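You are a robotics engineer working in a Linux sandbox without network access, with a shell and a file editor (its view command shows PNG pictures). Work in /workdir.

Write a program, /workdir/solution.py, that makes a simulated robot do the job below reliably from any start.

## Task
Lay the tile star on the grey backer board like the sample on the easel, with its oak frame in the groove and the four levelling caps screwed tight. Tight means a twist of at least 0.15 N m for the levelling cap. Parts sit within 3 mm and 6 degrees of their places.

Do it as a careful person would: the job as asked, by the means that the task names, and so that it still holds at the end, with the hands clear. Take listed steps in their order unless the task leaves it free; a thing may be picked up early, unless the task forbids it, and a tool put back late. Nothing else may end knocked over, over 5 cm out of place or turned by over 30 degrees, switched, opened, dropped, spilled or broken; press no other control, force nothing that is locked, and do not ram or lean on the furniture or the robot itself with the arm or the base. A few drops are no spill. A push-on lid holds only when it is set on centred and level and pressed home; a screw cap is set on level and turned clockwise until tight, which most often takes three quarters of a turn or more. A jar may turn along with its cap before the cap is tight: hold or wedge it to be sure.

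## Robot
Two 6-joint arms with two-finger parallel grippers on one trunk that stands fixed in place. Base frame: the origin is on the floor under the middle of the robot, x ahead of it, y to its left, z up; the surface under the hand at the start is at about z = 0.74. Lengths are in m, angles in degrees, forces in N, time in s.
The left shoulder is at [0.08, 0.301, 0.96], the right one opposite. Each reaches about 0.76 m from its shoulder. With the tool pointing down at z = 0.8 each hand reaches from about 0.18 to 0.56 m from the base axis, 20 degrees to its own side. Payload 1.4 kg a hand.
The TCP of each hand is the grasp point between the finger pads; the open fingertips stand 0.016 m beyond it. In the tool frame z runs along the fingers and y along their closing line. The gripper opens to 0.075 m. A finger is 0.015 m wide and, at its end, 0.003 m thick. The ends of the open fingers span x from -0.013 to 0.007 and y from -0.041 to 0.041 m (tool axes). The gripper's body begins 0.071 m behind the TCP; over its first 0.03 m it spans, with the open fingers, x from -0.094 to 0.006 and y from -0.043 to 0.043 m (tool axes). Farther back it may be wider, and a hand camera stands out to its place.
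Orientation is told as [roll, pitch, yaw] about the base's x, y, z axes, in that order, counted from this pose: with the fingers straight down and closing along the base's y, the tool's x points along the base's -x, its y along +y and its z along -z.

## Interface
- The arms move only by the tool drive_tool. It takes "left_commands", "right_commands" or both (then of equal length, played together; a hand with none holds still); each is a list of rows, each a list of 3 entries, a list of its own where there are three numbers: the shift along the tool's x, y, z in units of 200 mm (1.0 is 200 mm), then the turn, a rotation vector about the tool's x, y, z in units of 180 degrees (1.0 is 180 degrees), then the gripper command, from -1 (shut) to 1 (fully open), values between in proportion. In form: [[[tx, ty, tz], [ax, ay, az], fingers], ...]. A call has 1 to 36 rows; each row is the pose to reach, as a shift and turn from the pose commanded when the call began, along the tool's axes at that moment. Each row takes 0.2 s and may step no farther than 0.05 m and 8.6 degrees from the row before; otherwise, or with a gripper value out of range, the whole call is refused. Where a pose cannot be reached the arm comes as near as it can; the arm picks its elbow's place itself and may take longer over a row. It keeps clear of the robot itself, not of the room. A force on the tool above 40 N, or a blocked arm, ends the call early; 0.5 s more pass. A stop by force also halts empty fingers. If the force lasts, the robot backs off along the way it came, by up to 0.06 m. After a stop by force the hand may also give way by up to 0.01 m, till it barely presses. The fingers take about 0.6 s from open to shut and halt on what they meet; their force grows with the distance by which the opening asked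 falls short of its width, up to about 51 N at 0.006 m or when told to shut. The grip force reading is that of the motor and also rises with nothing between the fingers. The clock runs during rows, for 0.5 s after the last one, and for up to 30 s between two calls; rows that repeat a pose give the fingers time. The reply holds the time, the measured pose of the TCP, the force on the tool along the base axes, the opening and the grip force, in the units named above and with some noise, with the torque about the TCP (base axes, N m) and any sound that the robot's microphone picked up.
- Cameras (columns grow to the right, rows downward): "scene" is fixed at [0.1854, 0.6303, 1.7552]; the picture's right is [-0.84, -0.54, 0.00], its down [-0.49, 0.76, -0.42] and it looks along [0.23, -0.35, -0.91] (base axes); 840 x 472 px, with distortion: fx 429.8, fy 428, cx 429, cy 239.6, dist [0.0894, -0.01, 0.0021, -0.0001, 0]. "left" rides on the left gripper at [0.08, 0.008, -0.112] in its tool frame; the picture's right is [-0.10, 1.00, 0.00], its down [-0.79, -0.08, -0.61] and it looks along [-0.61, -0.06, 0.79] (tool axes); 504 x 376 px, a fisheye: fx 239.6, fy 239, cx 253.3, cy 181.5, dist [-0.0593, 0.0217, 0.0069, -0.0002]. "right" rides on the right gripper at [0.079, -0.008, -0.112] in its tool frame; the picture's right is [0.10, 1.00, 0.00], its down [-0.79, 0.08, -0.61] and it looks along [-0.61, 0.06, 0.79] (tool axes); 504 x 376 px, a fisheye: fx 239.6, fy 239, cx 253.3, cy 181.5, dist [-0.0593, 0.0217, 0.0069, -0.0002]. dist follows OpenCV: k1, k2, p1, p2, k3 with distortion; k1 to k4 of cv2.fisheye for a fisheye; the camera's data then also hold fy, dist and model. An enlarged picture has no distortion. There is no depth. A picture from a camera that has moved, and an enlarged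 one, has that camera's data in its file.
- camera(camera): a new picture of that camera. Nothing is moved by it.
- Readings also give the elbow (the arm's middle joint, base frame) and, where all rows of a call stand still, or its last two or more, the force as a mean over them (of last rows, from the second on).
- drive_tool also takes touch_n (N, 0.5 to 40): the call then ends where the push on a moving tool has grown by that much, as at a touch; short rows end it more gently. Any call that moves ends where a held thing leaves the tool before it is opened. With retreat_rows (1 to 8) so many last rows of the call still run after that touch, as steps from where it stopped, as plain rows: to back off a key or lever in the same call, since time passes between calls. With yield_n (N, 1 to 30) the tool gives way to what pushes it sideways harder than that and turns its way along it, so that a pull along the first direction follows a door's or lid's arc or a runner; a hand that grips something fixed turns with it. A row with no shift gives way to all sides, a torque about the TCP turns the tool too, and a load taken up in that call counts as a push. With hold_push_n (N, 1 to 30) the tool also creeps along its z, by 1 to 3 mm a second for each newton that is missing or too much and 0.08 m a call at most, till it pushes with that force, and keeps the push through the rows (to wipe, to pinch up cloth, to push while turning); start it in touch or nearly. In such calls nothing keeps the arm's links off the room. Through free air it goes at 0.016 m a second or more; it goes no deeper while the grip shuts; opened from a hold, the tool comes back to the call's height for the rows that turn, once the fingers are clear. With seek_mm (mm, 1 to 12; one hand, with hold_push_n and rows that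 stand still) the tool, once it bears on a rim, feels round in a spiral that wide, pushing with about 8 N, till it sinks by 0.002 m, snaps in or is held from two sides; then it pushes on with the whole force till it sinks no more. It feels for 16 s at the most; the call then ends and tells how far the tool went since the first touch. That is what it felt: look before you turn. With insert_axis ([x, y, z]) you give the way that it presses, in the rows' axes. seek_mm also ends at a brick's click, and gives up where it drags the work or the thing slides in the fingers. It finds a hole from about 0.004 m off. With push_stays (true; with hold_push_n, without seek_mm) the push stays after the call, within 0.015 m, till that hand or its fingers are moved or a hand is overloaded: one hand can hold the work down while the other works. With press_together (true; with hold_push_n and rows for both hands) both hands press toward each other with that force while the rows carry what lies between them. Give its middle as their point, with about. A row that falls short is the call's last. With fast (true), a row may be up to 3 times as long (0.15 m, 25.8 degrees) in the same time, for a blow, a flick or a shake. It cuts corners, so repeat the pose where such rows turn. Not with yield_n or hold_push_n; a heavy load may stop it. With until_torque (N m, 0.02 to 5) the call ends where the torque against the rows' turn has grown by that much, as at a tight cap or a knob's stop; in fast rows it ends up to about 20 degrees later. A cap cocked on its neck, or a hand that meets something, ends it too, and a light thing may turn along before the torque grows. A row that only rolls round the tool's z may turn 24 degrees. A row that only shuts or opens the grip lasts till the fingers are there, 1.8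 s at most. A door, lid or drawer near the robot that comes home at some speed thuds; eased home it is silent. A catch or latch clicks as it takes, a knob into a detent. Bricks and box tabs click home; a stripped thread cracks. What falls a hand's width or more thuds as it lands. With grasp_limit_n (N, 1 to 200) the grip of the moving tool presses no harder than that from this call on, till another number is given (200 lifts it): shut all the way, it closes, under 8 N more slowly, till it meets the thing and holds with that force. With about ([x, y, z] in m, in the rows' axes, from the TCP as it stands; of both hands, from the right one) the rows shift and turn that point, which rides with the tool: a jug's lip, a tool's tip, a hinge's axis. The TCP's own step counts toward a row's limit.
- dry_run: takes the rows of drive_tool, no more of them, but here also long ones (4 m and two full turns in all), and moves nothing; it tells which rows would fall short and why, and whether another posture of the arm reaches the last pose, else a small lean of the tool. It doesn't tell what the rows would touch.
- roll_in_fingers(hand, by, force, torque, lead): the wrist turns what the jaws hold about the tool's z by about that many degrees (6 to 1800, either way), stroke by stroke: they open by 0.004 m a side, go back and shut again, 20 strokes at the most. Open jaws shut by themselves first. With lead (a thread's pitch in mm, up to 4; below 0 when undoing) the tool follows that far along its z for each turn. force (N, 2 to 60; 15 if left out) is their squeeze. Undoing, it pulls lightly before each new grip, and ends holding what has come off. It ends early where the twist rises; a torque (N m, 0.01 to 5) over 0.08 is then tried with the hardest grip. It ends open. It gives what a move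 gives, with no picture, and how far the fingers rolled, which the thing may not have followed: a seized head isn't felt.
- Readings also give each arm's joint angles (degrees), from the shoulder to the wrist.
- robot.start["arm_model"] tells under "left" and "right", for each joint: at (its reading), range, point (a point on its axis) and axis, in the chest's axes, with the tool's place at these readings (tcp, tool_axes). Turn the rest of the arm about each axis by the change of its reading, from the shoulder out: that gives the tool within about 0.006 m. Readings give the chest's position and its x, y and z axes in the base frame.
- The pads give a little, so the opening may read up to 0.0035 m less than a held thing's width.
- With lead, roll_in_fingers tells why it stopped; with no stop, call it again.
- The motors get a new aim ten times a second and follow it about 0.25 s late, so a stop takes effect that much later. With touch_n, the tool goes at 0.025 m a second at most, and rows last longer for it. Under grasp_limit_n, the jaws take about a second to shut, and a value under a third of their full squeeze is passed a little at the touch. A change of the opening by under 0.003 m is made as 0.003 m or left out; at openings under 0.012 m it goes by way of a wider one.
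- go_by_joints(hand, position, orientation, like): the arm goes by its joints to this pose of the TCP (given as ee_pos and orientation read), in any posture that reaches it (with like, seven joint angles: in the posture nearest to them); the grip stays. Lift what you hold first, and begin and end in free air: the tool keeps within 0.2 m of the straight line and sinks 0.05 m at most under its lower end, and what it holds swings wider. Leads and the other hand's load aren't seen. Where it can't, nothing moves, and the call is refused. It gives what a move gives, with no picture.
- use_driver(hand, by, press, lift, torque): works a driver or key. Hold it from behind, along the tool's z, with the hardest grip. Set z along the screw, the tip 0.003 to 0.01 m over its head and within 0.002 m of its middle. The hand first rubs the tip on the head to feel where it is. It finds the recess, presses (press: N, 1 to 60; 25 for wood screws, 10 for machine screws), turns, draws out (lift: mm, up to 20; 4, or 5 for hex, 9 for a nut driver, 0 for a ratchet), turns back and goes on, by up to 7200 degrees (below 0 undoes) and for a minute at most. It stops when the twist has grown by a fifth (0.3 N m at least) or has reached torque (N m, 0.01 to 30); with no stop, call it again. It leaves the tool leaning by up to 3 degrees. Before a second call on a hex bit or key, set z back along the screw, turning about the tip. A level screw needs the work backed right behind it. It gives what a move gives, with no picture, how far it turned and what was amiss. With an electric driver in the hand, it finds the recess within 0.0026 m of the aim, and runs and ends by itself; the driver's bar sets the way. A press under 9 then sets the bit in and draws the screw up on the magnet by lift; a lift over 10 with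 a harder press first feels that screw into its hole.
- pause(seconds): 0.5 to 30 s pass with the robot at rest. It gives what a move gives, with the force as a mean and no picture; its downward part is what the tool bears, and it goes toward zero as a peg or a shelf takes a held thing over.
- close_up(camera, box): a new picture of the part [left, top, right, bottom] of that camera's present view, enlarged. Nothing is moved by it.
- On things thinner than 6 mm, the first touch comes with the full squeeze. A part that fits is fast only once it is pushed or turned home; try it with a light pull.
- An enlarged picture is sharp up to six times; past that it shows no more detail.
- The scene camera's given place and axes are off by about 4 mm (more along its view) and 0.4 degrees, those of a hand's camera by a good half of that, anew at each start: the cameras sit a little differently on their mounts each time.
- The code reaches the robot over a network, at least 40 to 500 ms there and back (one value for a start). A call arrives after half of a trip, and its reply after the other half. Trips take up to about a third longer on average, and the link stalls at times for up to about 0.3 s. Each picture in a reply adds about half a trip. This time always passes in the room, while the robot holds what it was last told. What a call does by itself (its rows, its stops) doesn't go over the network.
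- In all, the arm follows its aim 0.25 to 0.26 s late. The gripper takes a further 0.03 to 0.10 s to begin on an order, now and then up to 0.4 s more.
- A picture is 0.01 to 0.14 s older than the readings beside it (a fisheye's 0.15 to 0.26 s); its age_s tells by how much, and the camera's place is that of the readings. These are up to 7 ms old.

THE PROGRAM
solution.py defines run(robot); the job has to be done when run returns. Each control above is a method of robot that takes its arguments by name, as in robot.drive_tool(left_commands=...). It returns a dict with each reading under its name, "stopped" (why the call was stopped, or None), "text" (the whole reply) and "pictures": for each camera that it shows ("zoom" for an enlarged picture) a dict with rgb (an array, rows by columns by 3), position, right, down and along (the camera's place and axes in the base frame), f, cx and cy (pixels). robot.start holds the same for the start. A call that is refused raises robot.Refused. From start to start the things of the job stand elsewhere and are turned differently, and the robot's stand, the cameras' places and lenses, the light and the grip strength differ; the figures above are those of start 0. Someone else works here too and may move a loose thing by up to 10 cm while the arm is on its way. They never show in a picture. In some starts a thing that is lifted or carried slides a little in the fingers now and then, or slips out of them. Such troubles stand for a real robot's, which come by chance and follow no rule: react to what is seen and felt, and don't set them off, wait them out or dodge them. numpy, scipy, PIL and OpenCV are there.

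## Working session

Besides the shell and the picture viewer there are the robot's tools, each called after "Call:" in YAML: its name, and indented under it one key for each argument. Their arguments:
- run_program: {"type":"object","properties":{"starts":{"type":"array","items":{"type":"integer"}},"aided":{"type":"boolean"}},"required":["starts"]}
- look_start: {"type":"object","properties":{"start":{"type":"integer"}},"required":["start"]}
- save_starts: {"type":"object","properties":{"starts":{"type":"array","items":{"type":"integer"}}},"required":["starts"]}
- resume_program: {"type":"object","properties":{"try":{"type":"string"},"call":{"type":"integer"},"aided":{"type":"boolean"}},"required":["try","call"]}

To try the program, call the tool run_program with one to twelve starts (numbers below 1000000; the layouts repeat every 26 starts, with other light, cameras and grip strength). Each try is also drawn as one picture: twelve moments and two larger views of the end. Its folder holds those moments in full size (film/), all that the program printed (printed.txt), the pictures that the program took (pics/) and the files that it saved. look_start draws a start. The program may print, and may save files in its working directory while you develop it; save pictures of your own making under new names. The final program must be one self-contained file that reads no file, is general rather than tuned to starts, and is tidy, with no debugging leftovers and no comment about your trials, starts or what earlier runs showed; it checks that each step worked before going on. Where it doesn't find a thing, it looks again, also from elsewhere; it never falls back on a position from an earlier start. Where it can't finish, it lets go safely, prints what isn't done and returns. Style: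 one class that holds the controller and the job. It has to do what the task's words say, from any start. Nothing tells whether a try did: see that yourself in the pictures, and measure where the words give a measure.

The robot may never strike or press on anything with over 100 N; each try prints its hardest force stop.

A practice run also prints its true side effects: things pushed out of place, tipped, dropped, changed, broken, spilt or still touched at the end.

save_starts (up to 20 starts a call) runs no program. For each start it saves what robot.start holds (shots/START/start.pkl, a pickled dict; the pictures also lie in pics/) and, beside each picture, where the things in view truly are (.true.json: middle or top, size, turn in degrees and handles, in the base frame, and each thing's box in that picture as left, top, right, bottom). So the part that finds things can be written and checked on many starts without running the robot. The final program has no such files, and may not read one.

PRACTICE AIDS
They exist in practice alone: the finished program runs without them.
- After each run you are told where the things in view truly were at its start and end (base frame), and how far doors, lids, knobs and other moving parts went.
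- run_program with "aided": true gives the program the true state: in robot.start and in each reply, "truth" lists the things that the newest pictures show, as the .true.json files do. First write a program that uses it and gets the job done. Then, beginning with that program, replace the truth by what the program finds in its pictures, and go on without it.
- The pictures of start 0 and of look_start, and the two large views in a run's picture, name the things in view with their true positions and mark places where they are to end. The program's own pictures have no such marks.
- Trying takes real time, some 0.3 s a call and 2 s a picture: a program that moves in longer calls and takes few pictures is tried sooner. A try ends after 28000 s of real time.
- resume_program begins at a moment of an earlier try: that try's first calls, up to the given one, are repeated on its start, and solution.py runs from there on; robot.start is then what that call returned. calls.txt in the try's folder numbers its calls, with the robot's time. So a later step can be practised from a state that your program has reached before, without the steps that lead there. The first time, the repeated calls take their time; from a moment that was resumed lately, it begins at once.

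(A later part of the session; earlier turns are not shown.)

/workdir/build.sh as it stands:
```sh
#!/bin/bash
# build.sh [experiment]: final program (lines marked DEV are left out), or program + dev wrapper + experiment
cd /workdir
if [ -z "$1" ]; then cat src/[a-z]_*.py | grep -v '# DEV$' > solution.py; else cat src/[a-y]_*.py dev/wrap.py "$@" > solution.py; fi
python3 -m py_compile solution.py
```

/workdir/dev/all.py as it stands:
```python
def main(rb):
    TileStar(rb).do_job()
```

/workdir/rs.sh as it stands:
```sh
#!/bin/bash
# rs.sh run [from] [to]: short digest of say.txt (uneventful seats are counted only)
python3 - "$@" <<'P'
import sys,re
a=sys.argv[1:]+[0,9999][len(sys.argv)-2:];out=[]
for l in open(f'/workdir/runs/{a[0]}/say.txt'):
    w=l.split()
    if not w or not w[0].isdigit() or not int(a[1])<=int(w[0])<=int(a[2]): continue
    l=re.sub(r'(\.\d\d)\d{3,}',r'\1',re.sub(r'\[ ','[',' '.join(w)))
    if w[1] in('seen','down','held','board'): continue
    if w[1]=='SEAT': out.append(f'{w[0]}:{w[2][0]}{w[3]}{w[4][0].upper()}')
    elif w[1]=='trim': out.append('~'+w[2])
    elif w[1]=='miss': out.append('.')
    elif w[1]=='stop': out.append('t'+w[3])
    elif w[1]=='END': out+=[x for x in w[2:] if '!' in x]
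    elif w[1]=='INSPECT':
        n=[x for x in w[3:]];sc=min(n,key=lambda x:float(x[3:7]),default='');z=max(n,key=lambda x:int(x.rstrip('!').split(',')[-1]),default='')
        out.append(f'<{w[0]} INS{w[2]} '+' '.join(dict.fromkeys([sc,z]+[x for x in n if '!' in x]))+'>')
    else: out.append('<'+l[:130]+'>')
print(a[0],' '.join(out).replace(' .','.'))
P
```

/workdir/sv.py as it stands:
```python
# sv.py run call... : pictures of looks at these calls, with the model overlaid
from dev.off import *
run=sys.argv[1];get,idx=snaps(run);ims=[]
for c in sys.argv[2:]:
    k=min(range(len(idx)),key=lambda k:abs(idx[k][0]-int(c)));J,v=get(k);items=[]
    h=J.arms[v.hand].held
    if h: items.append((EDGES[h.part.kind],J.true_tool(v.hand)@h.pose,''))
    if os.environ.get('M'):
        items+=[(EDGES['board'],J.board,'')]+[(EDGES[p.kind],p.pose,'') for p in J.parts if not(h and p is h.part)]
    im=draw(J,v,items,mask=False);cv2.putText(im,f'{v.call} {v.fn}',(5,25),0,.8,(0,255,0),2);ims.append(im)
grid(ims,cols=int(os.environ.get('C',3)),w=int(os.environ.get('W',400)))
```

```bash
cd /workdir && ./build.sh dev/all.py
```

```text
(no output)
```

Call:
run_program:
  starts: [57,58,26,29,34,35,36,38,41,42]

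```text
start 57: the program ran to its end; ended at 2208 s after 832 calls; force stops 0; side effects: none; picture: runs/054_start57/film.png
truly, at the start (base frame, m): blue and white tile middle [0.472, 0.15, 0.745], turned -146.0 degrees; green and white tile middle [0.483, -0.206, 0.745], turned -125.0 degrees; oak frame strip middle [0.599, 0.274, 0.752], turned -90.0 degrees; blue and white tile middle [0.44, 0.292, 0.745], turned -12.0 degrees; green and white tile middle [0.545, -0.425, 0.745], turned -75.0 degrees; oak frame strip middle [0.716, -0.346, 0.752], turned 75.0 degrees; blue and white tile middle [0.371, 0.083, 0.745], turned -71.0 degrees; green and white tile middle [0.503, -0.552, 0.745], turned 95.0 degrees; oak frame strip middle [0.797, 0.214, 0.752], turned -91.0 degrees; blue and white tile middle [0.527, 0.302, 0.745], turned -159.0 degrees; green and white tile middle [0.39, -0.085, 0.745], turned -11.0 degrees; oak frame strip middle [0.57, -0.324, 0.752], turned -157.0 degrees; levelling cap middle [0.37, 0.433, 0.751], turned -93.0 degrees; levelling cap middle [0.388, -0.521, 0.751], turned -36.0 degrees; levelling cap middle [0.578, 0.421, 0.751], turned -99.0 degrees; levelling cap middle [0.419, -0.33, 0.751], turned -148.0 degrees
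truly, at the end (base frame, m): blue and white tile middle [0.627, -0.04, 0.761], turned -90.0 degrees; green and white tile middle [0.504, -0.102, 0.761], turned -179.0 degrees; oak frame strip middle [0.572, -0.136, 0.763], turned -180.0 degrees; blue and white tile middle [0.565, 0.021, 0.761], turned 0.0 degrees; green and white tile middle [0.626, 0.021, 0.761], turned 0.0 degrees; oak frame strip middle [0.469, -0.047, 0.763], turned -90.0 degrees; blue and white tile middle [0.565, -0.101, 0.761], turned 180.0 degrees; green and white tile middle [0.504, 0.021, 0.761], turned 90.0 degrees; oak frame strip middle [0.56, 0.056, 0.763], turned 0.0 degrees; blue and white tile middle [0.504, -0.04, 0.761], turned 90.0 degrees; green and white tile middle [0.626, -0.101, 0.761], turned -90.0 degrees; oak frame strip middle [0.661, -0.033, 0.763], turned -90.0 degrees; levelling cap middle [0.535, -0.01, 0.777], turned 176.0 degrees; levelling cap middle [0.595, -0.071, 0.777], turned 91.0 degrees; levelling cap middle [0.535, -0.071, 0.777], turned 172.0 degrees; levelling cap middle [0.595, -0.01, 0.777], turned -75.0 degrees
61 Setback: a part is not where it was
294 Setback: the fingers did not get hold
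303 Setback: a part is not where it was
427 Setback: a part is not where it was
832 The star is laid and framed, and its caps are tight

start 58: the program ran to its end; ended at 2486 s after 988 calls; force stops 0; side effects: none; picture: runs/054_start58/film.png
truly, at the start (base frame, m): blue and white tile middle [0.399, 0.101, 0.745], turned -67.0 degrees; green and white tile middle [0.677, -0.318, 0.745], turned 90.0 degrees; oak frame strip middle [0.589, 0.252, 0.752], turned -96.0 degrees; blue and white tile middle [0.48, 0.445, 0.745], turned -53.0 degrees; green and white tile middle [0.43, -0.2, 0.745], turned -173.0 degrees; oak frame strip middle [0.589, -0.23, 0.752], turned -85.0 degrees; blue and white tile middle [0.598, 0.464, 0.745], turned 175.0 degrees; green and white tile middle [0.565, -0.489, 0.745], turned 55.0 degrees; oak frame strip middle [0.753, 0.26, 0.752], turned 105.0 degrees; blue and white tile middle [0.393, 0.234, 0.745], turned -133.0 degrees; green and white tile middle [0.51, -0.315, 0.745], turned 13.0 degrees; oak frame strip middle [0.712, -0.116, 0.752], turned -95.0 degrees; levelling cap middle [0.515, 0.268, 0.751], turned -56.0 degrees; levelling cap middle [0.557, -0.404, 0.751], turned 49.0 degrees; levelling cap middle [0.393, 0.356, 0.751], turned 122.0 degrees; levelling cap middle [0.404, -0.299, 0.751], turned 148.0 degrees
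truly, at the end (base frame, m): blue and white tile middle [0.627, 0.009, 0.761], turned -90.0 degrees; green and white tile middle [0.626, 0.071, 0.761], turned 0.0 degrees; oak frame strip middle [0.661, 0.017, 0.763], turned 90.0 degrees; blue and white tile middle [0.565, 0.071, 0.761], turned 0.0 degrees; green and white tile middle [0.504, -0.051, 0.761], turned 180.0 degrees; oak frame strip middle [0.572, -0.086, 0.763], turned -180.0 degrees; blue and white tile middle [0.565, -0.051, 0.761], turned 180.0 degrees; green and white tile middle [0.504, 0.071, 0.761], turned 90.0 degrees; oak frame strip middle [0.469, 0.003, 0.763], turned 90.0 degrees; blue and white tile middle [0.504, 0.01, 0.761], turned 90.0 degrees; green and white tile middle [0.626, -0.051, 0.761], turned -90.0 degrees; oak frame strip middle [0.559, 0.106, 0.763], turned 180.0 degrees; levelling cap middle [0.596, 0.04, 0.777], turned -65.0 degrees; levelling cap middle [0.535, -0.021, 0.777], turned 58.0 degrees; levelling cap middle [0.535, 0.04, 0.777], turned 16.0 degrees; levelling cap middle [0.595, -0.021, 0.777], turned 91.0 degrees
65 Setback: a part slipped out of the fingers
117 A frame strip is not in its place
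218 Setback: the fingers did not get hold
247 Setback: a part is not where it was
330 A frame strip is not in its place
493 Setback: the part does not go home
585 Setback: a part slipped out of the fingers
988 The star is laid and framed, and its caps are tight

start 26: the program ran to its end; ended at 1516 s after 640 calls; force stops 0; side effects: none; picture: runs/054_start26/film.png
truly, at the start (base frame, m): blue and white tile middle [0.385, 0.247, 0.745], turned -25.0 degrees; green and white tile middle [0.394, -0.223, 0.745], turned 17.0 degrees; oak frame strip middle [0.665, 0.238, 0.752], turned -162.0 degrees; blue and white tile middle [0.559, 0.539, 0.745], turned 28.0 degrees; green and white tile middle [0.281, -0.283, 0.745], turned 102.0 degrees; oak frame strip middle [0.637, -0.077, 0.752], turned -100.0 degrees; blue and white tile middle [0.455, 0.399, 0.745], turned -100.0 degrees; green and white tile middle [0.39, -0.137, 0.745], turned 161.0 degrees; oak frame strip middle [0.637, 0.392, 0.752], turned 81.0 degrees; blue and white tile middle [0.383, 0.566, 0.745], turned -119.0 degrees; green and white tile middle [0.528, -0.121, 0.745], turned -86.0 degrees; oak frame strip middle [0.517, -0.307, 0.752], turned 66.0 degrees; levelling cap middle [0.578, 0.429, 0.751], turned 105.0 degrees; levelling cap middle [0.316, -0.216, 0.751], turned 92.0 degrees; levelling cap middle [0.314, 0.311, 0.751], turned 4.0 degrees; levelling cap middle [0.379, -0.408, 0.751], turned 81.0 degrees
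truly, at the end (base frame, m): blue and white tile middle [0.466, 0.121, 0.761], turned 0.0 degrees; green and white tile middle [0.403, 0.121, 0.761], turned 91.0 degrees; oak frame strip middle [0.561, 0.067, 0.763], turned 90.0 degrees; blue and white tile middle [0.526, 0.059, 0.761], turned -90.0 degrees; green and white tile middle [0.526, 0.121, 0.761], turned 0.0 degrees; oak frame strip middle [0.369, 0.053, 0.763], turned -90.0 degrees; blue and white tile middle [0.404, 0.06, 0.761], turned 90.0 degrees; green and white tile middle [0.404, -0.001, 0.761], turned 180.0 degrees; oak frame strip middle [0.458, 0.156, 0.763], turned 0.0 degrees; blue and white tile middle [0.465, -0.001, 0.761], turned -180.0 degrees; green and white tile middle [0.526, -0.001, 0.761], turned -90.0 degrees; oak frame strip middle [0.472, -0.036, 0.763], turned 0.0 degrees; levelling cap middle [0.495, 0.029, 0.777], turned 22.0 degrees; levelling cap middle [0.435, 0.09, 0.777], turned 45.0 degrees; levelling cap middle [0.496, 0.09, 0.777], turned 42.0 degrees; levelling cap middle [0.435, 0.029, 0.777], turned 55.0 degrees
198 Setback: the part does not go home
209 A green tile is not in its place
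640 The star is laid and framed, and its caps are tight

start 29: the program ran to its end; ended at 1529 s after 601 calls; force stops 0; side effects: none; picture: runs/054_start29/film.png
truly, at the start (base frame, m): blue and white tile middle [0.339, 0.148, 0.745], turned 143.0 degrees; green and white tile middle [0.3, -0.077, 0.745], turned -43.0 degrees; oak frame strip middle [0.505, 0.23, 0.752], turned -90.0 degrees; blue and white tile middle [0.554, 0.422, 0.745], turned -93.0 degrees; green and white tile middle [0.398, -0.344, 0.745], turned 76.0 degrees; oak frame strip middle [0.484, -0.288, 0.752], turned 100.0 degrees; blue and white tile middle [0.291, 0.012, 0.745], turned -83.0 degrees; green and white tile middle [0.4, -0.244, 0.745], turned -149.0 degrees; oak frame strip middle [0.723, 0.265, 0.752], turned -7.0 degrees; blue and white tile middle [0.444, 0.314, 0.745], turned 132.0 degrees; green and white tile middle [0.501, -0.499, 0.745], turned -109.0 degrees; oak frame strip middle [0.698, -0.211, 0.752], turned -31.0 degrees; levelling cap middle [0.271, 0.329, 0.751], turned 112.0 degrees; levelling cap middle [0.299, -0.273, 0.751], turned 64.0 degrees; levelling cap middle [0.606, 0.182, 0.751], turned 110.0 degrees; levelling cap middle [0.623, -0.396, 0.751], turned 101.0 degrees
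truly, at the end (base frame, m): blue and white tile middle [0.404, -0.04, 0.761], turned 90.0 degrees; green and white tile middle [0.526, 0.02, 0.761], turned 0.0 degrees; oak frame strip middle [0.561, -0.033, 0.763], turned -90.0 degrees; blue and white tile middle [0.465, 0.021, 0.761], turned 0.0 degrees; green and white tile middle [0.404, -0.101, 0.761], turned 180.0 degrees; oak frame strip middle [0.472, -0.136, 0.763], turned 180.0 degrees; blue and white tile middle [0.465, -0.101, 0.761], turned 180.0 degrees; green and white tile middle [0.526, -0.101, 0.761], turned -90.0 degrees; oak frame strip middle [0.369, -0.047, 0.763], turned -90.0 degrees; blue and white tile middle [0.526, -0.04, 0.761], turned -90.0 degrees; green and white tile middle [0.404, 0.021, 0.761], turned 90.0 degrees; oak frame strip middle [0.458, 0.056, 0.763], turned 0.0 degrees; levelling cap middle [0.495, -0.01, 0.777], turned -41.0 degrees; levelling cap middle [0.495, -0.071, 0.777], turned 5.0 degrees; levelling cap middle [0.435, -0.01, 0.777], turned 77.0 degrees; levelling cap middle [0.435, -0.071, 0.777], turned 105.0 degrees
241 Setback: the fingers did not get hold
601 The star is laid and framed, and its caps are tight

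start 34: the program ran to its end; ended at 1286 s after 553 calls; force stops 0; side effects: none; picture: runs/054_start34/film.png
truly, at the start (base frame, m): blue and white tile middle [0.247, -0.007, 0.745], turned 180.0 degrees; green and white tile middle [0.24, -0.104, 0.745], turned -67.0 degrees; oak frame strip middle [0.44, 0.413, 0.752], turned 83.0 degrees; blue and white tile middle [0.308, 0.282, 0.745], turned 55.0 degrees; green and white tile middle [0.31, -0.359, 0.745], turned -175.0 degrees; oak frame strip middle [0.47, -0.184, 0.752], turned 175.0 degrees; blue and white tile middle [0.284, 0.378, 0.745], turned 152.0 degrees; green and white tile middle [0.528, -0.431, 0.745], turned 165.0 degrees; oak frame strip middle [0.588, 0.341, 0.752], turned 62.0 degrees; blue and white tile middle [0.296, 0.173, 0.745], turned 153.0 degrees; green and white tile middle [0.293, -0.206, 0.745], turned -137.0 degrees; oak frame strip middle [0.566, -0.262, 0.752], turned 8.0 degrees; levelling cap middle [0.562, 0.196, 0.751], turned -152.0 degrees; levelling cap middle [0.418, -0.48, 0.751], turned -148.0 degrees; levelling cap middle [0.369, 0.493, 0.751], turned 23.0 degrees; levelling cap middle [0.228, -0.286, 0.751], turned 138.0 degrees
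truly, at the end (base frame, m): blue and white tile middle [0.476, 0.01, 0.761], turned -90.0 degrees; green and white tile middle [0.476, 0.071, 0.761], turned 0.0 degrees; oak frame strip middle [0.511, 0.017, 0.763], turned -90.0 degrees; blue and white tile middle [0.415, 0.071, 0.761], turned 0.0 degrees; green and white tile middle [0.354, -0.051, 0.761], turned -180.0 degrees; oak frame strip middle [0.422, -0.086, 0.763], turned 180.0 degrees; blue and white tile middle [0.354, 0.009, 0.761], turned 90.0 degrees; green and white tile middle [0.354, 0.071, 0.761], turned 90.0 degrees; oak frame strip middle [0.41, 0.106, 0.763], turned 0.0 degrees; blue and white tile middle [0.414, -0.051, 0.761], turned 180.0 degrees; green and white tile middle [0.476, -0.051, 0.761], turned -90.0 degrees; oak frame strip middle [0.319, 0.003, 0.763], turned 90.0 degrees; levelling cap middle [0.385, 0.04, 0.777], turned 141.0 degrees; levelling cap middle [0.445, -0.021, 0.777], turned -116.0 degrees; levelling cap middle [0.445, 0.04, 0.777], turned -78.0 degrees; levelling cap middle [0.385, -0.021, 0.777], turned 167.0 degrees
553 The star is laid and framed, and its caps are tight

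start 35: the program ran to its end; ended at 1445 s after 591 calls; force stops 0; side effects: none; picture: runs/054_start35/film.png
truly, at the start (base frame, m): blue and white tile middle [0.342, -0.082, 0.745], turned -153.0 degrees; green and white tile middle [0.319, -0.187, 0.745], turned -168.0 degrees; oak frame strip middle [0.483, 0.508, 0.752], turned -88.0 degrees; blue and white tile middle [0.386, 0.362, 0.745], turned -10.0 degrees; green and white tile middle [0.446, -0.248, 0.745], turned 69.0 degrees; oak frame strip middle [0.589, -0.297, 0.752], turned 55.0 degrees; blue and white tile middle [0.391, 0.173, 0.745], turned -139.0 degrees; green and white tile middle [0.468, -0.154, 0.745], turned 110.0 degrees; oak frame strip middle [0.642, 0.157, 0.752], turned 180.0 degrees; blue and white tile middle [0.34, 0.02, 0.745], turned -163.0 degrees; green and white tile middle [0.534, -0.511, 0.745], turned 131.0 degrees; oak frame strip middle [0.716, -0.219, 0.752], turned -74.0 degrees; levelling cap middle [0.366, 0.275, 0.751], turned -163.0 degrees; levelling cap middle [0.345, -0.484, 0.751], turned -77.0 degrees; levelling cap middle [0.341, 0.454, 0.751], turned 67.0 degrees; levelling cap middle [0.469, -0.361, 0.751], turned -154.0 degrees
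truly, at the end (base frame, m): blue and white tile middle [0.515, -0.051, 0.761], turned 180.0 degrees; green and white tile middle [0.454, -0.051, 0.761], turned 180.0 degrees; oak frame strip middle [0.611, 0.017, 0.763], turned 90.0 degrees; blue and white tile middle [0.515, 0.071, 0.761], turned 0.0 degrees; green and white tile middle [0.455, 0.071, 0.761], turned 90.0 degrees; oak frame strip middle [0.522, -0.086, 0.763], turned 0.0 degrees; blue and white tile middle [0.576, 0.009, 0.761], turned -90.0 degrees; green and white tile middle [0.576, 0.071, 0.761], turned 0.0 degrees; oak frame strip middle [0.419, 0.003, 0.763], turned 90.0 degrees; blue and white tile middle [0.454, 0.011, 0.761], turned 90.0 degrees; green and white tile middle [0.575, -0.051, 0.761], turned -90.0 degrees; oak frame strip middle [0.508, 0.106, 0.763], turned -180.0 degrees; levelling cap middle [0.485, 0.04, 0.777], turned -176.0 degrees; levelling cap middle [0.485, -0.02, 0.777], turned -101.0 degrees; levelling cap middle [0.545, 0.04, 0.777], turned -29.0 degrees; levelling cap middle [0.545, -0.02, 0.777], turned -165.0 degrees
75 Setback: a part is not where it was
591 The star is laid and framed, and its caps are tight

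start 36: the program ran to its end; ended at 1456 s after 627 calls; force stops 0; side effects: none; picture: runs/054_start36/film.png
truly, at the start (base frame, m): blue and white tile middle [0.502, 0.404, 0.745], turned -6.0 degrees; green and white tile middle [0.421, -0.406, 0.745], turned 173.0 degrees; oak frame strip middle [0.569, 0.245, 0.752], turned -87.0 degrees; blue and white tile middle [0.369, 0.384, 0.745], turned 67.0 degrees; green and white tile middle [0.357, -0.221, 0.745], turned 10.0 degrees; oak frame strip middle [0.535, -0.341, 0.752], turned 90.0 degrees; blue and white tile middle [0.464, 0.14, 0.745], turned 83.0 degrees; green and white tile middle [0.506, -0.538, 0.745], turned 45.0 degrees; oak frame strip middle [0.631, 0.273, 0.752], turned -89.0 degrees; blue and white tile middle [0.696, 0.18, 0.745], turned -82.0 degrees; green and white tile middle [0.47, -0.32, 0.745], turned 107.0 degrees; oak frame strip middle [0.771, -0.261, 0.752], turned -26.0 degrees; levelling cap middle [0.365, 0.137, 0.751], turned 145.0 degrees; levelling cap middle [0.675, -0.356, 0.751], turned 147.0 degrees; levelling cap middle [0.381, 0.239, 0.751], turned 171.0 degrees; levelling cap middle [0.462, -0.213, 0.751], turned 160.0 degrees
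truly, at the end (base frame, m): blue and white tile middle [0.577, -0.041, 0.761], turned -90.0 degrees; green and white tile middle [0.576, -0.101, 0.761], turned -90.0 degrees; oak frame strip middle [0.419, -0.048, 0.766], turned -90.0 degrees; blue and white tile middle [0.515, 0.021, 0.761], turned 0.0 degrees; green and white tile middle [0.454, -0.101, 0.761], turned 180.0 degrees; oak frame strip middle [0.611, -0.033, 0.763], turned -90.0 degrees; blue and white tile middle [0.454, -0.041, 0.761], turned 90.0 degrees; green and white tile middle [0.576, 0.021, 0.761], turned 0.0 degrees; oak frame strip middle [0.51, 0.056, 0.763], turned 0.0 degrees; blue and white tile middle [0.515, -0.101, 0.761], turned 180.0 degrees; green and white tile middle [0.454, 0.021, 0.761], turned 90.0 degrees; oak frame strip middle [0.522, -0.136, 0.763], turned 0.0 degrees; levelling cap middle [0.545, -0.01, 0.777], turned 126.0 degrees; levelling cap middle [0.484, -0.071, 0.777], turned 150.0 degrees; levelling cap middle [0.485, -0.01, 0.777], turned 69.0 degrees; levelling cap middle [0.545, -0.071, 0.777], turned 167.0 degrees
64 Setback: a part slipped out of the fingers
207 Setback: the hand did not get there
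228 A frame strip is not in its place
627 The star is laid and framed, and its caps are tight

start 38: the program ran to its end; ended at 1501 s after 570 calls; force stops 0; side effects: none; picture: runs/054_start38/film.png
truly, at the start (base frame, m): blue and white tile middle [0.291, 0.056, 0.745], turned -86.0 degrees; green and white tile middle [0.311, -0.224, 0.745], turned -71.0 degrees; oak frame strip middle [0.592, 0.126, 0.752], turned 129.0 degrees; blue and white tile middle [0.332, 0.424, 0.745], turned -14.0 degrees; green and white tile middle [0.648, -0.356, 0.745], turned -51.0 degrees; oak frame strip middle [0.513, -0.273, 0.752], turned 120.0 degrees; blue and white tile middle [0.298, -0.056, 0.745], turned -24.0 degrees; green and white tile middle [0.638, -0.224, 0.745], turned 93.0 degrees; oak frame strip middle [0.365, 0.151, 0.752], turned 166.0 degrees; blue and white tile middle [0.459, 0.238, 0.745], turned 83.0 degrees; green and white tile middle [0.401, -0.238, 0.745], turned -38.0 degrees; oak frame strip middle [0.489, -0.437, 0.752], turned -30.0 degrees; levelling cap middle [0.356, 0.224, 0.751], turned -63.0 degrees; levelling cap middle [0.362, -0.561, 0.751], turned 163.0 degrees; levelling cap middle [0.664, 0.356, 0.751], turned -34.0 degrees; levelling cap middle [0.309, -0.331, 0.751], turned 146.0 degrees
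truly, at the end (base frame, m): blue and white tile middle [0.526, -0.041, 0.761], turned -90.0 degrees; green and white tile middle [0.404, -0.101, 0.761], turned -180.0 degrees; oak frame strip middle [0.561, -0.033, 0.763], turned 90.0 degrees; blue and white tile middle [0.465, 0.021, 0.761], turned 0.0 degrees; green and white tile middle [0.526, -0.101, 0.761], turned -90.0 degrees; oak frame strip middle [0.472, -0.136, 0.763], turned -180.0 degrees; blue and white tile middle [0.465, -0.101, 0.761], turned 180.0 degrees; green and white tile middle [0.526, 0.021, 0.761], turned 0.0 degrees; oak frame strip middle [0.46, 0.056, 0.763], turned 180.0 degrees; blue and white tile middle [0.404, -0.04, 0.761], turned 90.0 degrees; green and white tile middle [0.404, 0.021, 0.761], turned 90.0 degrees; oak frame strip middle [0.369, -0.047, 0.763], turned 90.0 degrees; levelling cap middle [0.435, -0.01, 0.777], turned 171.0 degrees; levelling cap middle [0.495, -0.07, 0.777], turned -140.0 degrees; levelling cap middle [0.435, -0.07, 0.777], turned -101.0 degrees; levelling cap middle [0.495, -0.01, 0.777], turned 84.0 degrees
570 The star is laid and framed, and its caps are tight

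start 41: the program ran to its end; ended at 1474 s after 601 calls; force stops 0; side effects: none; picture: runs/054_start41/film.png
truly, at the start (base frame, m): blue and white tile middle [0.289, -0.073, 0.745], turned -152.0 degrees; green and white tile middle [0.481, -0.255, 0.745], turned 0.0 degrees; oak frame strip middle [0.458, 0.221, 0.752], turned -126.0 degrees; blue and white tile middle [0.485, 0.369, 0.745], turned 80.0 degrees; green and white tile middle [0.284, -0.407, 0.745], turned -88.0 degrees; oak frame strip middle [0.474, -0.608, 0.752], turned -159.0 degrees; blue and white tile middle [0.336, 0.065, 0.745], turned -3.0 degrees; green and white tile middle [0.564, -0.351, 0.745], turned 111.0 degrees; oak frame strip middle [0.697, 0.128, 0.752], turned 140.0 degrees; blue and white tile middle [0.429, 0.078, 0.745], turned 2.0 degrees; green and white tile middle [0.451, -0.389, 0.745], turned -21.0 degrees; oak frame strip middle [0.375, -0.318, 0.752], turned 85.0 degrees; levelling cap middle [0.34, 0.194, 0.751], turned -90.0 degrees; levelling cap middle [0.507, -0.471, 0.751], turned 175.0 degrees; levelling cap middle [0.267, 0.293, 0.751], turned -5.0 degrees; levelling cap middle [0.308, -0.331, 0.751], turned -62.0 degrees
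truly, at the end (base frame, m): blue and white tile middle [0.465, -0.151, 0.761], turned 180.0 degrees; green and white tile middle [0.404, -0.152, 0.761], turned -179.0 degrees; oak frame strip middle [0.561, -0.083, 0.763], turned 90.0 degrees; blue and white tile middle [0.466, -0.029, 0.761], turned 0.0 degrees; green and white tile middle [0.404, -0.029, 0.761], turned 90.0 degrees; oak frame strip middle [0.369, -0.097, 0.763], turned -90.0 degrees; blue and white tile middle [0.526, -0.09, 0.761], turned -90.0 degrees; green and white tile middle [0.526, -0.029, 0.761], turned 0.0 degrees; oak frame strip middle [0.46, 0.006, 0.763], turned 180.0 degrees; blue and white tile middle [0.404, -0.089, 0.761], turned 90.0 degrees; green and white tile middle [0.525, -0.151, 0.761], turned -90.0 degrees; oak frame strip middle [0.472, -0.186, 0.763], turned -180.0 degrees; levelling cap middle [0.435, -0.06, 0.777], turned 165.0 degrees; levelling cap middle [0.495, -0.06, 0.777], turned -152.0 degrees; levelling cap middle [0.435, -0.12, 0.777], turned -151.0 degrees; levelling cap middle [0.495, -0.12, 0.777], turned 41.0 degrees
161 Setback: a part slipped out of the fingers
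214 Setback: a part slipped out of the fingers
601 The star is laid and framed, and its caps are tight

start 42: the program ran to its end; ended at 1323 s after 574 calls; force stops 0; side effects: none; picture: runs/054_start42/film.png
truly, at the start (base frame, m): blue and white tile middle [0.362, 0.145, 0.745], turned -126.0 degrees; green and white tile middle [0.412, -0.16, 0.745], turned -95.0 degrees; oak frame strip middle [0.552, 0.237, 0.752], turned -74.0 degrees; blue and white tile middle [0.35, -0.018, 0.745], turned 138.0 degrees; green and white tile middle [0.419, -0.262, 0.745], turned 116.0 degrees; oak frame strip middle [0.574, -0.442, 0.752], turned 92.0 degrees; blue and white tile middle [0.389, 0.331, 0.745], turned -135.0 degrees; green and white tile middle [0.409, -0.361, 0.745], turned 106.0 degrees; oak frame strip middle [0.609, 0.273, 0.752], turned -89.0 degrees; blue and white tile middle [0.428, 0.234, 0.745], turned 11.0 degrees; green and white tile middle [0.384, -0.471, 0.745], turned -60.0 degrees; oak frame strip middle [0.604, -0.22, 0.752], turned 80.0 degrees; levelling cap middle [0.669, 0.386, 0.751], turned -68.0 degrees; levelling cap middle [0.332, -0.108, 0.751], turned 136.0 degrees; levelling cap middle [0.66, 0.119, 0.751], turned 158.0 degrees; levelling cap middle [0.464, -0.467, 0.751], turned 15.0 degrees
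truly, at the end (base frame, m): blue and white tile middle [0.576, 0.01, 0.761], turned -90.0 degrees; green and white tile middle [0.576, 0.071, 0.761], turned 0.0 degrees; oak frame strip middle [0.611, 0.017, 0.763], turned -90.0 degrees; blue and white tile middle [0.515, -0.051, 0.761], turned -180.0 degrees; green and white tile middle [0.454, 0.071, 0.761], turned 90.0 degrees; oak frame strip middle [0.522, -0.086, 0.763], turned -180.0 degrees; blue and white tile middle [0.454, 0.01, 0.761], turned 90.0 degrees; green and white tile middle [0.454, -0.051, 0.761], turned 180.0 degrees; oak frame strip middle [0.51, 0.106, 0.763], turned 0.0 degrees; blue and white tile middle [0.515, 0.071, 0.761], turned 0.0 degrees; green and white tile middle [0.576, -0.051, 0.761], turned -90.0 degrees; oak frame strip middle [0.419, 0.003, 0.763], turned 90.0 degrees; levelling cap middle [0.485, 0.04, 0.777], turned -155.0 degrees; levelling cap middle [0.545, 0.04, 0.777], turned -164.0 degrees; levelling cap middle [0.485, -0.02, 0.777], turned 93.0 degrees; levelling cap middle [0.545, -0.02, 0.777], turned 52.0 degrees
574 The star is laid and framed, and its caps are tight
```

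```bash
cd /workdir && cp -r src src_bak7; for s in 36 57 58 26; do ./rs.sh 054_start$s; echo; done | cut -c1-3800
```

```text
054_start36 <64 !! Setback: a part slipped out of the fingers> <71 FOUND 0.9 0.99 strip [534.6 -348. 740. 0. 0. 89.3]> 77:s0R. 95:b2L. 108:b1L. 121:b0L. <128 MOVE blue left False [0.7 0.17] [0.45 0.35] -60 5.7> 146:b3L. 160:g2R. 173:g1R. 186:g3R. 199:g0R. <207 !! Setback: the hand did not get there> 213:s3R. s0:0.91/0.6/0,1,0! <228 !! A frame strip is not in its place> <228 INS3 s3:0.87/0.8/1,0,0/0.91,5!> <234 FOUND 0.89 0.97 strip [524.4 -146.2 754.9 -2.2 0.2 179.2]> <234 MOVE strip right False [0.52 -0.15] [0.47 -0.32] 0 1.4> <251 INS3 s0:0.89/0.6/0,0,0/0.88,1 b1:0.97/0.9/2,0,0/0.97,1> 257:s3R. 273:s2L. 288:s1L. <304 INS3 s0:0.89/0.5/1,0,0/0.88,1 s2:0.92/0.9/2,0,1/0.92,5> 310:c3R. t1431 t1433 387:c0R. t1433 t1438 471:c1L. t1454 t1466 549:c2R. s2:0.86/0.5/5,5,0! <562 INS3 s0:0.89/0.5/0,0,0/0.89,1 s2:0.92/0.9/2,0,1/0.92,5> t1457 t1472 <627 !! The star is laid and framed, and its caps are tight>

054_start57 <58 RAKE left 3.8 inf [0.79 0.34] -22> <58 MOVE strip left False [0.62 0.33] [0.45 0.38] 30 6.4> <61 !! Setback: a part is not where it was> <74 FOUND 0.96 0.81 strip [627.2 259.6 740. 0. 0. 90.2]> <74 RAKE left 3.8 inf [0.79 0.34] -22> <74 MOVE strip left False [0.63 0.26] [0.45 0.38] 30 6.6> <85 RAKE left 3.8 0.0 [0.79 0.34] -22> <105 FOUND 0.88 0.98 strip [802.7 182.5 740. 0. 0. 101. ]> 112:s0R ~-1.0. 130:b3R. 144:b1L. 157:b2L. <164 MOVE blue left False [0.49 0.14] [0.42 0.18] 30 3.9> 182:b0R. 195:g2R. 208:g1R. 221:g3R. <228 MOVE green right False [0.56 -0.43] [0.39 -0.2 ] -60 7.7> 246:g0L.. s0:0.79/0.6/1,5,0! <264 INS3 s0:0.88/0.6/5,1,0/0.88,1 g0:0.98/0.9/1,4,0/0.98,2> 271:s3L. s0:0.79/0.6/0,2,0! <287 INS3 s3:0.78/0.9/4,1,0/0.78,2 g0:0.98/0.9/1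,4,0/0.98,2> <287 MOVE strip right False [0.73 -0.36] [0.47 -0.25] 0 11.2> <294 !! Setback: the fingers did not get hold> <300 MOVE strip right False [0.73 -0.36] [0.47 -0.25] 0 11.4> <303 !! Setback: a part is not where it was> <309 FOUND 0.83 1.0 fallen strip [763.8 -365.4 740. 0. 0. 70.4]> <309 DRAG fallen strip [0.76 -0.37] [0.73 -0.34] right 10 58 6.9> <311 push 0.75 0.68 [0.3 -0.7 -2.1 0. 0. 0.7]> <319 FOUND 0.8 1.0 fallen strip [723.3 -332.9 740. 0. 0. 49.1]> <319 DRAG fallen strip [0.72 -0.33] [0.75 -0.31] right 3 20 4.3> <321 push 0.79 0.53 [-0.2 -1.7 -1.8 0. 0. 0.8]> <329 FOUND 0.79 1.0 fallen strip [723.2 -333. 740. 0. 0. 49.1]> <329 DRAG fallen strip [0.72 -0.33] [0.75 -0.31] right 3 35 4.5> <331 push 0.79 0.71 [0.8 -1.5 -3. 0. 0. 1.2]> <339 FOUND 0.79 1.0 fallen strip [723.3 -332.8 740. 0. 0. 49. ]> <339 DRAG fallen strip [0.72 -0.33] [0.75 -0.31] right 5 35 4.5> <341 push 0.84 0.77 [1.4 -3.6 -2.2 0. 0. 0.2]> <349 FOUND 0.78 1.0 fallen strip [723.3 -332.8 740. 0. 0. 48.9]> <349 DRAG fallen strip [0.72 -0.33] [0.75 -0.31] right 3 20 4.5> <351 push 0.75 0.63 [0.4 -2.1 -2.4 0. 0. 1.1]> <359 FOUND 0.78 1.0 fallen strip [722.5 -332.2 740. 0. 0. 48.7]> <359 DRAG fallen strip [0.72 -0.33] [0.75 -0.31] right 3 35 4.4> <361 push 0.79 0.52 [-0.5 -1.1 -1.9 0. 0. 1.5]> <369 FOUND 0.79 1.0 fallen strip [723.6 -332.9 740. 0. 0. 49. ]> <369 DRAG fallen strip [0.72 -0.33] [0.69 -0.31] right 4 45 4.6> <371 push 0.78 0.87 [-0.1 -1.4 -1.8 0. 0. 0.2]> <379 ENDS 2.4> <389 taken 0.0112 0.023> 404:s2R. <413 DRAG strip [0.8 0.18] [0.78 0.18] left 22 64 24.3> <416 push 0.65 0.36 [-0.5 -4.8 -4.7 0. 0. -1.5]> <424 ENDS 4.7> <424 MOVE strip left False [0.78 0.18] [0.48 0.23] 0 15.1> <427 !! Setback: a part is not where it was> <433 FOUND 0.9 1.0 strip [775.9 180.7 740. 0. 0. 109.2]> <433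 MOVE strip left False [0.78 0.18] [0.48 0.23] 0 15.5> 450:s1L. s0:0.82/0.6/1,1,0! <466 INS3 s3:0.83/0.8/1,1,0/0.83,-1 s1:0.88/0.6/2,1,0/0.87,4> 472:c3R. t1407 t1408 569:c0R. t1427 t1435 668:c1L. t1417 t1419 753:c2L. t1435 t1438 <831 INS3 s3:0.82/0.8/1,0,0/0.83,-1 s1:0.88/0.6/2,1,0/0.87,4> <832 !! The star is laid and framed, and its caps are tight>

054_start58 64:s0L <65 !! Setback: a part slipped out of the fingers> <72 FOUND 0.88 1.0 fallen strip [627.7 231.3 740. 0. 0. 58.2]> <83 taken 0.011 0.0228> <98 INS3 > 104:s0L ~-1.3 ~-0.9. <117 !! A frame strip is not in its place> s0:0.23/0.9/1,6,0! <123 FOUND 0.89 1.0 fallen strip [663.6 19. 755.4 1. 1.7 85.4]> <123 DRAG fallen strip [0.66 0.02] [0.63 0.01] left 26 45 8.4> <125 push 0.94 0.55 [3.4 -1.5 -3.2 -0.8 0.1 0.1]> <133 FOUND 0.88 0.96 fallen strip [630.7 21.3 755.7 0.6 1. 84.5]> <133 DRAG fallen strip [0.63 0.02] [0.62 -0.01] left 26 45 7.0> <135 push 0.94 0.31 [2. -1.8 -3.8 0.1 -0.4 0.6]> <144 FOUND 0.9 0.96 fallen strip [631.6 13.7 755. 1.1 0.6 83.7]> <144 DRAG fallen strip [0.63 0.01] [0.63 0.04] right 25 35 8.1> <146 push 0.92 0.33 [-1.6 -1.9 -3.9 -1.6 0.6 -0.4]> <155 FOUND 0.87 0.93 fallen strip [631.2 17.2 755.9 0.5 1.4 83.1]> <155 DRAG fallen strip [0.63 0.02] [0.62 -0.01] left 27 45 6.8> <157 push 0.88 0.33 [-1. -1.1 -3.1 0.6 -1.1 1.1]> <166 FOUND 0.9 0.96 fallen strip [631.7 13.9 755. 1.1 0.5 83.7]> <166 DRAG fallen strip [0.63 0.01] [0.63 0.04] right 25 45 8.1> <168 push 0.92 0.33 [-2.4 -2.7 -4.3 -1.1 0.8 -0.7]> <177 FOUND 0.88 0.94 fallen strip [631.6 17.8 755.5 0.1 1.5 82.9]> <177 DRAG fallen strip [0.63 0.02] [0.62 -0.01] left 27 35 6.9> <179 push 0.92 0.32 [0.6 -0.9 -3.6 0.9 -1.7 1.4]> <188 FOUND 0.78 0.95 fallen strip [633. 16. 759.4 -31.5 -28.5 80.3]> <188 DRAG fallen strip [0.63 0.02] [0.64 0.1 ] right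 34 35 4.7> <190 push 0.92 0.58 [0.6 0.2 0.3 0.2 0.2 -0. ]> <199 DRAG fallen strip [0.64 0.1 ] [0.65 0.14] right 34 35 2.8> <202 push 0.88 0.5 [-0. -4.3 -0.3 0.9 1.7 -3.6]> <211 ENDS -11.8> <211 ENDS -19.7> <213 ENDS -17.6> <218 !! Setback: the fingers did not get hold> <224 FOUND 0.82 0.91 fallen strip [658.7 118.2 757.3 -1.7 3.2 66.4]> <224 DRAG fallen strip [0.66 0.12] [0.61 0.12] left 32 35 5.5> <226 push 0.73 0.65 [-1.3 -0.5 -1.8 1.6 2. 0.5]> <234 FOUND 0.82 0.97 fallen strip [610.7 122.5 756.4 -1.4 4.2 93.4]> <234 DRAG fallen strip [0.61 0.12] [0.58 0.11] left 32 35 4.1> <236 push 0.9 0.78 [5.6 -2.1 -4.1 -0.6 0.3 0.3]> <244 ENDS -13.5> <246 ENDS 40.9> <247 !! Setback: a part is not where it was> <253 FOUND 0.81 1.0 fallen strip [591.6 111.5 756.1 0.5 1.8 132.5]> <265 taken 0.011 0.023> <280 INS3 > 286:s0L ~-0.2. 304:b2L. 317:b1L. s0:0.91/0.6/4,14,1! <330 !! A frame strip is not in its place> <330 INS3 s0:0.88/0.6/2,6,0! b1:0.96/1.0/2,0,0/0.96,1> <336 FOUND 0.88 0.85 strip [667.9 19.7 752.6 0.9 -0.9 89.9]> <336 MOVE strip left False [0.67 0.02] [0.47 0.19] 0 7.4> <353 INS3 b1:0.96/1.0/2,0,0/0.96,1> 359:s0L ~-1.2. 378:b3L. 392:b0R. 405:g2R. 418:g1R. <425 MOVE green right False [0.52 -0.31] [0.45 -0.41] 180 3.7> 443:g3R. <450 MOVE green right False [0.68 -0.32] [0.45 -0.41] 90 2.0> <462 MOVE green right False [0.45 -0.41] [0.4 -0.19] -30 3.8> 480:g0L... <493 !! Setback: the part does not go home> <504 INS3 s0:0.86/0.6/1,0,0/0.86,-0 g1:0.93/1.0/2,1,0/0.94,2> 510:g0L... 532:s3R. s0:0.87/0.6/1,1,0! <548 INS3 s3:0.84/0.6/1,0,0/0.81,1 g0:0.94/0.9/1,4,0/0.95,2> <548 MOVE strip left False [0.76 0.26] [0.38 0.09] 90 13.0> 566:s2R. <575 MOVE strip right False [0.72 -0.12] [0.38 -0.06] 90 13.0> <585 !! Setback: a part slipped out of the fingers> <592 FOUND 0.84 1.0 strip [377.8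 -62.3 740. 0. 0. 90.1]> 600:s1L. <615 INS3 s0:0.84/0.5/1,0,0/0.85,3> 621:c0L. t1413 t1434 720:c3R. t1444 t1453 819:c1L. t1488 t1490 898:c2R. t1451 t1461 <987 INS3 s0:0.85/0.5/0,0,0/0.84,2> <988 !! The star is laid and framed, and its caps are tight>

054_start26 64:b2L. 77:b1L. 90:b3L. 103:b0L. 117:g2R. 130:g1R. 143:g3R. <150 MOVE green right False [0.29 -0.28] [0.45 -0.21] -30 5.1> 167:g0R. 181:s0L... <198 !! Setback: the part does not go home> <209 !! A green tile is not in its place> <209 INS3 g3:0.47/0.9/6,6,0! b0:0.97/0.9/1,1,0/0.97,1> <216 FOUND 0.94 1.0 green [561.5 -19. 755.5 0.1 0.4 -88.4]> <216 MOVE green right False [0.56 -0.02] [0.45 -0.18] -90 3.3> <234 INS3 b3:0.94/0.9/2,1,0/0.94,0 b1:0.96/1.0/3,1,0/0.96,1> 241:g3R. 255:s0L. 271:s3R. 287:s2R. 304:s1L. s0:0.89/0.6/1,1,0! <319 INS3 s3:0.70/0.5/1,1,0/0.68,4> 325:c0L. t1466 t1490 402:c3L. t1483 t1486 481:c2R. t1481 t1483 561:c1R. c1:0.93/1.0/0,0,4! <575 INS3 s3:0.73/0.5/1,1,0/0.71,1 g1:0.99/0.8/1,1,0/0.99,1> t1459 t1478 <640 !! The star is laid and framed, and its caps are tight>
```

```bash
cd /workdir && ls -ld --time-style=full-iso runs/054_* | cut -c42-49,66-; awk '$1>=266 && $1<=304' runs/054_start36/say.txt | cut -c1-220; echo; for f in runs/05[34]_start*/say.txt; do awk -v f=$(basename $(dirname $f)) '$2=="SEAT"{k=$3;q=$4;h=$5;l=$6;t=$7} $2=="miss"&&k=="strip"&&q==2{print f,q,h,l,t,$0}' $f; done | cut -c1-100
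```

```text
06:02:06 runs/054_start26
06:00:00 runs/054_start29
05:56:48 runs/054_start34
05:59:05 runs/054_start35
06:00:23 runs/054_start36
05:59:47 runs/054_start38
06:00:55 runs/054_start41
05:58:15 runs/054_start42
06:12:01 runs/054_start57
06:19:20 runs/054_start58
266 board 0.82 0.41 [-0.5  0.7 -0.5  0.2  0.1  0.1]
266 END s3:0.90/0.9/1,0,0
269 seen 0.74 1.0 [-2.9 -1.4 -4.7  0.   0.  -0.3]
271 down [-0.9 -0.8  1.5]
273 SEAT strip 2 left 20 5 2.1
275 held 0.76 0.76 [-0.8 -0.6  0.1  0.2 -0.5 -0.6]
275 board 0.75 0.39 [-1.5 -1.   0.9  0.2  0.5 -0.6]
278 miss [ 3.  -2.9 -1.2 -0.2 -0.3 -0.3]
282 board 0.75 0.37 [-1.4 -0.5  1.1  0.1  0.3 -0.4]
282 END s2:0.82/0.9/1,1,0
284 seen 0.73 0.95 [-0.9 -1.7 -5.5  0.   0.  -0.2]
286 down [-0.8 -0.  -1.4]
288 SEAT strip 1 left 20 5 1.9
290 held 0.9 0.9 [ 0.   0.7  0.1 -0.2  0.2 -0.2]
290 board 0.91 0.33 [-0.3 -1.5 -1.3 -0.3 -0.1 -0.3]
293 miss [-1.6 -1.9  0.7  0.1  0.1  0.4]
297 board 0.89 0.53 [-0.1 -1.5  0.1 -0.1  0.2 -0.2]
297 END s1:0.91/0.9/1,1,0
300 board 0.87 0.75 [ 0.9  0.7 -0.   0.   0.2  0. ]
302 board 0.91 0.67 [-0.6 -0.1  0.8 -0.  -0.  -0.1]
304 board 0.81 0.77 [0.3 0.8 0.1 0.4 0.1 0.1]
304 INSPECT 3 b0:0.98/0.9/1,1,0/0.98,0 b1:0.97/0.9/0,0,0/0.97,1 b2:0.97/1.0/0,0,0/0.98,0 b3:0.98/1.0/0,1,0/0.98,0 g0:0.99/0.9/0,0,0/0.99,1 g1:1.00/0.9/0,0,0/1.00,0 g2:0.99/1.0/0,0,0/0.99,0 g3:0.99/0.9/0,0,0/0.99,0 s0:0.8

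053_start30 2 left 36 5 335 miss [ 3.1 -4.1 -0.3 -0.5 -0.2 -0. ]
053_start32 2 right 28 5 674 miss [-0.5 -3.2 -0.2 -0.6  0.2 -0. ]
053_start43 2 right 36 5 239 miss [-0.9 -1.8 -0.6 -0.6  0.4 -0.1]
053_start46 2 right 20 5 259 miss [ 0.2 -2.5 -0.5 -0.5 -0.  -0. ]
053_start48 2 left 0 5 211 miss [ 0.6 -4.1 -0.3 -0.7  0.2 -0.4]
054_start26 2 right 36 5 292 miss [-1.2 -2.9 -0.5 -0.5  0.2  0.3]
054_start29 2 left 42 5 222 miss [ 2.7 -4.   1.1 -0.8 -0.7 -0.3]
054_start34 2 right 20 5 208 miss [ 0.9 -1.7  0.8 -0.4 -0.3 -0.2]
054_start35 2 left 28 5 225 miss [ 3.4 -3.2  0.1 -0.3 -0.6 -0.5]
054_start36 2 left 20 5 278 miss [ 3.  -2.9 -1.2 -0.2 -0.3 -0.3]
054_start38 2 right 20 5 222 miss [ 0.5 -1.7  3.1 -0.4 -0.1 -0.1]
054_start41 2 right 20 5 247 miss [-0.8 -2.6 -0.1 -0.7  0.2 -0.1]
054_start42 2 right 36 5 220 miss [-2.1 -2.5 -0.6 -0.6  0.5  0.1]
054_start57 2 right 20 5 409 miss [-0.8 -2.3 -0.6 -0.6  0.4 -0.1]
054_start58 2 right 28 5 571 miss [-1.9 -2.1 -0.6 -0.6  0.4  0.1]
```

```bash
cd /workdir && export OMP_NUM_THREADS=1 && C=3 W=520 python3 sv.py 054_start36 275 281 297 300 302 304 && ls v/*.pkl && ls t8*.py t7*.py && grep -l insp.pkl t*.py
```

```text
v/D.pkl
v/E.pkl
v/G.pkl
v/P.pkl
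v/R.pkl
v/V.pkl
v/V2.pkl
v/far.pkl
v/insp.pkl
v/layouts.pkl
v/strips.pkl
t7.py
t70.py
t71.py
t72.py
t73.py
t74.py
t75.py
t76.py
t77.py
t78.py
t79.py
t8.py
t80.py
t81.py
t82.py
t83.py
t84.py
t85.py
t86.py
t87.py
t88.py
t89.py
t64.py
t65.py
t66.py
```

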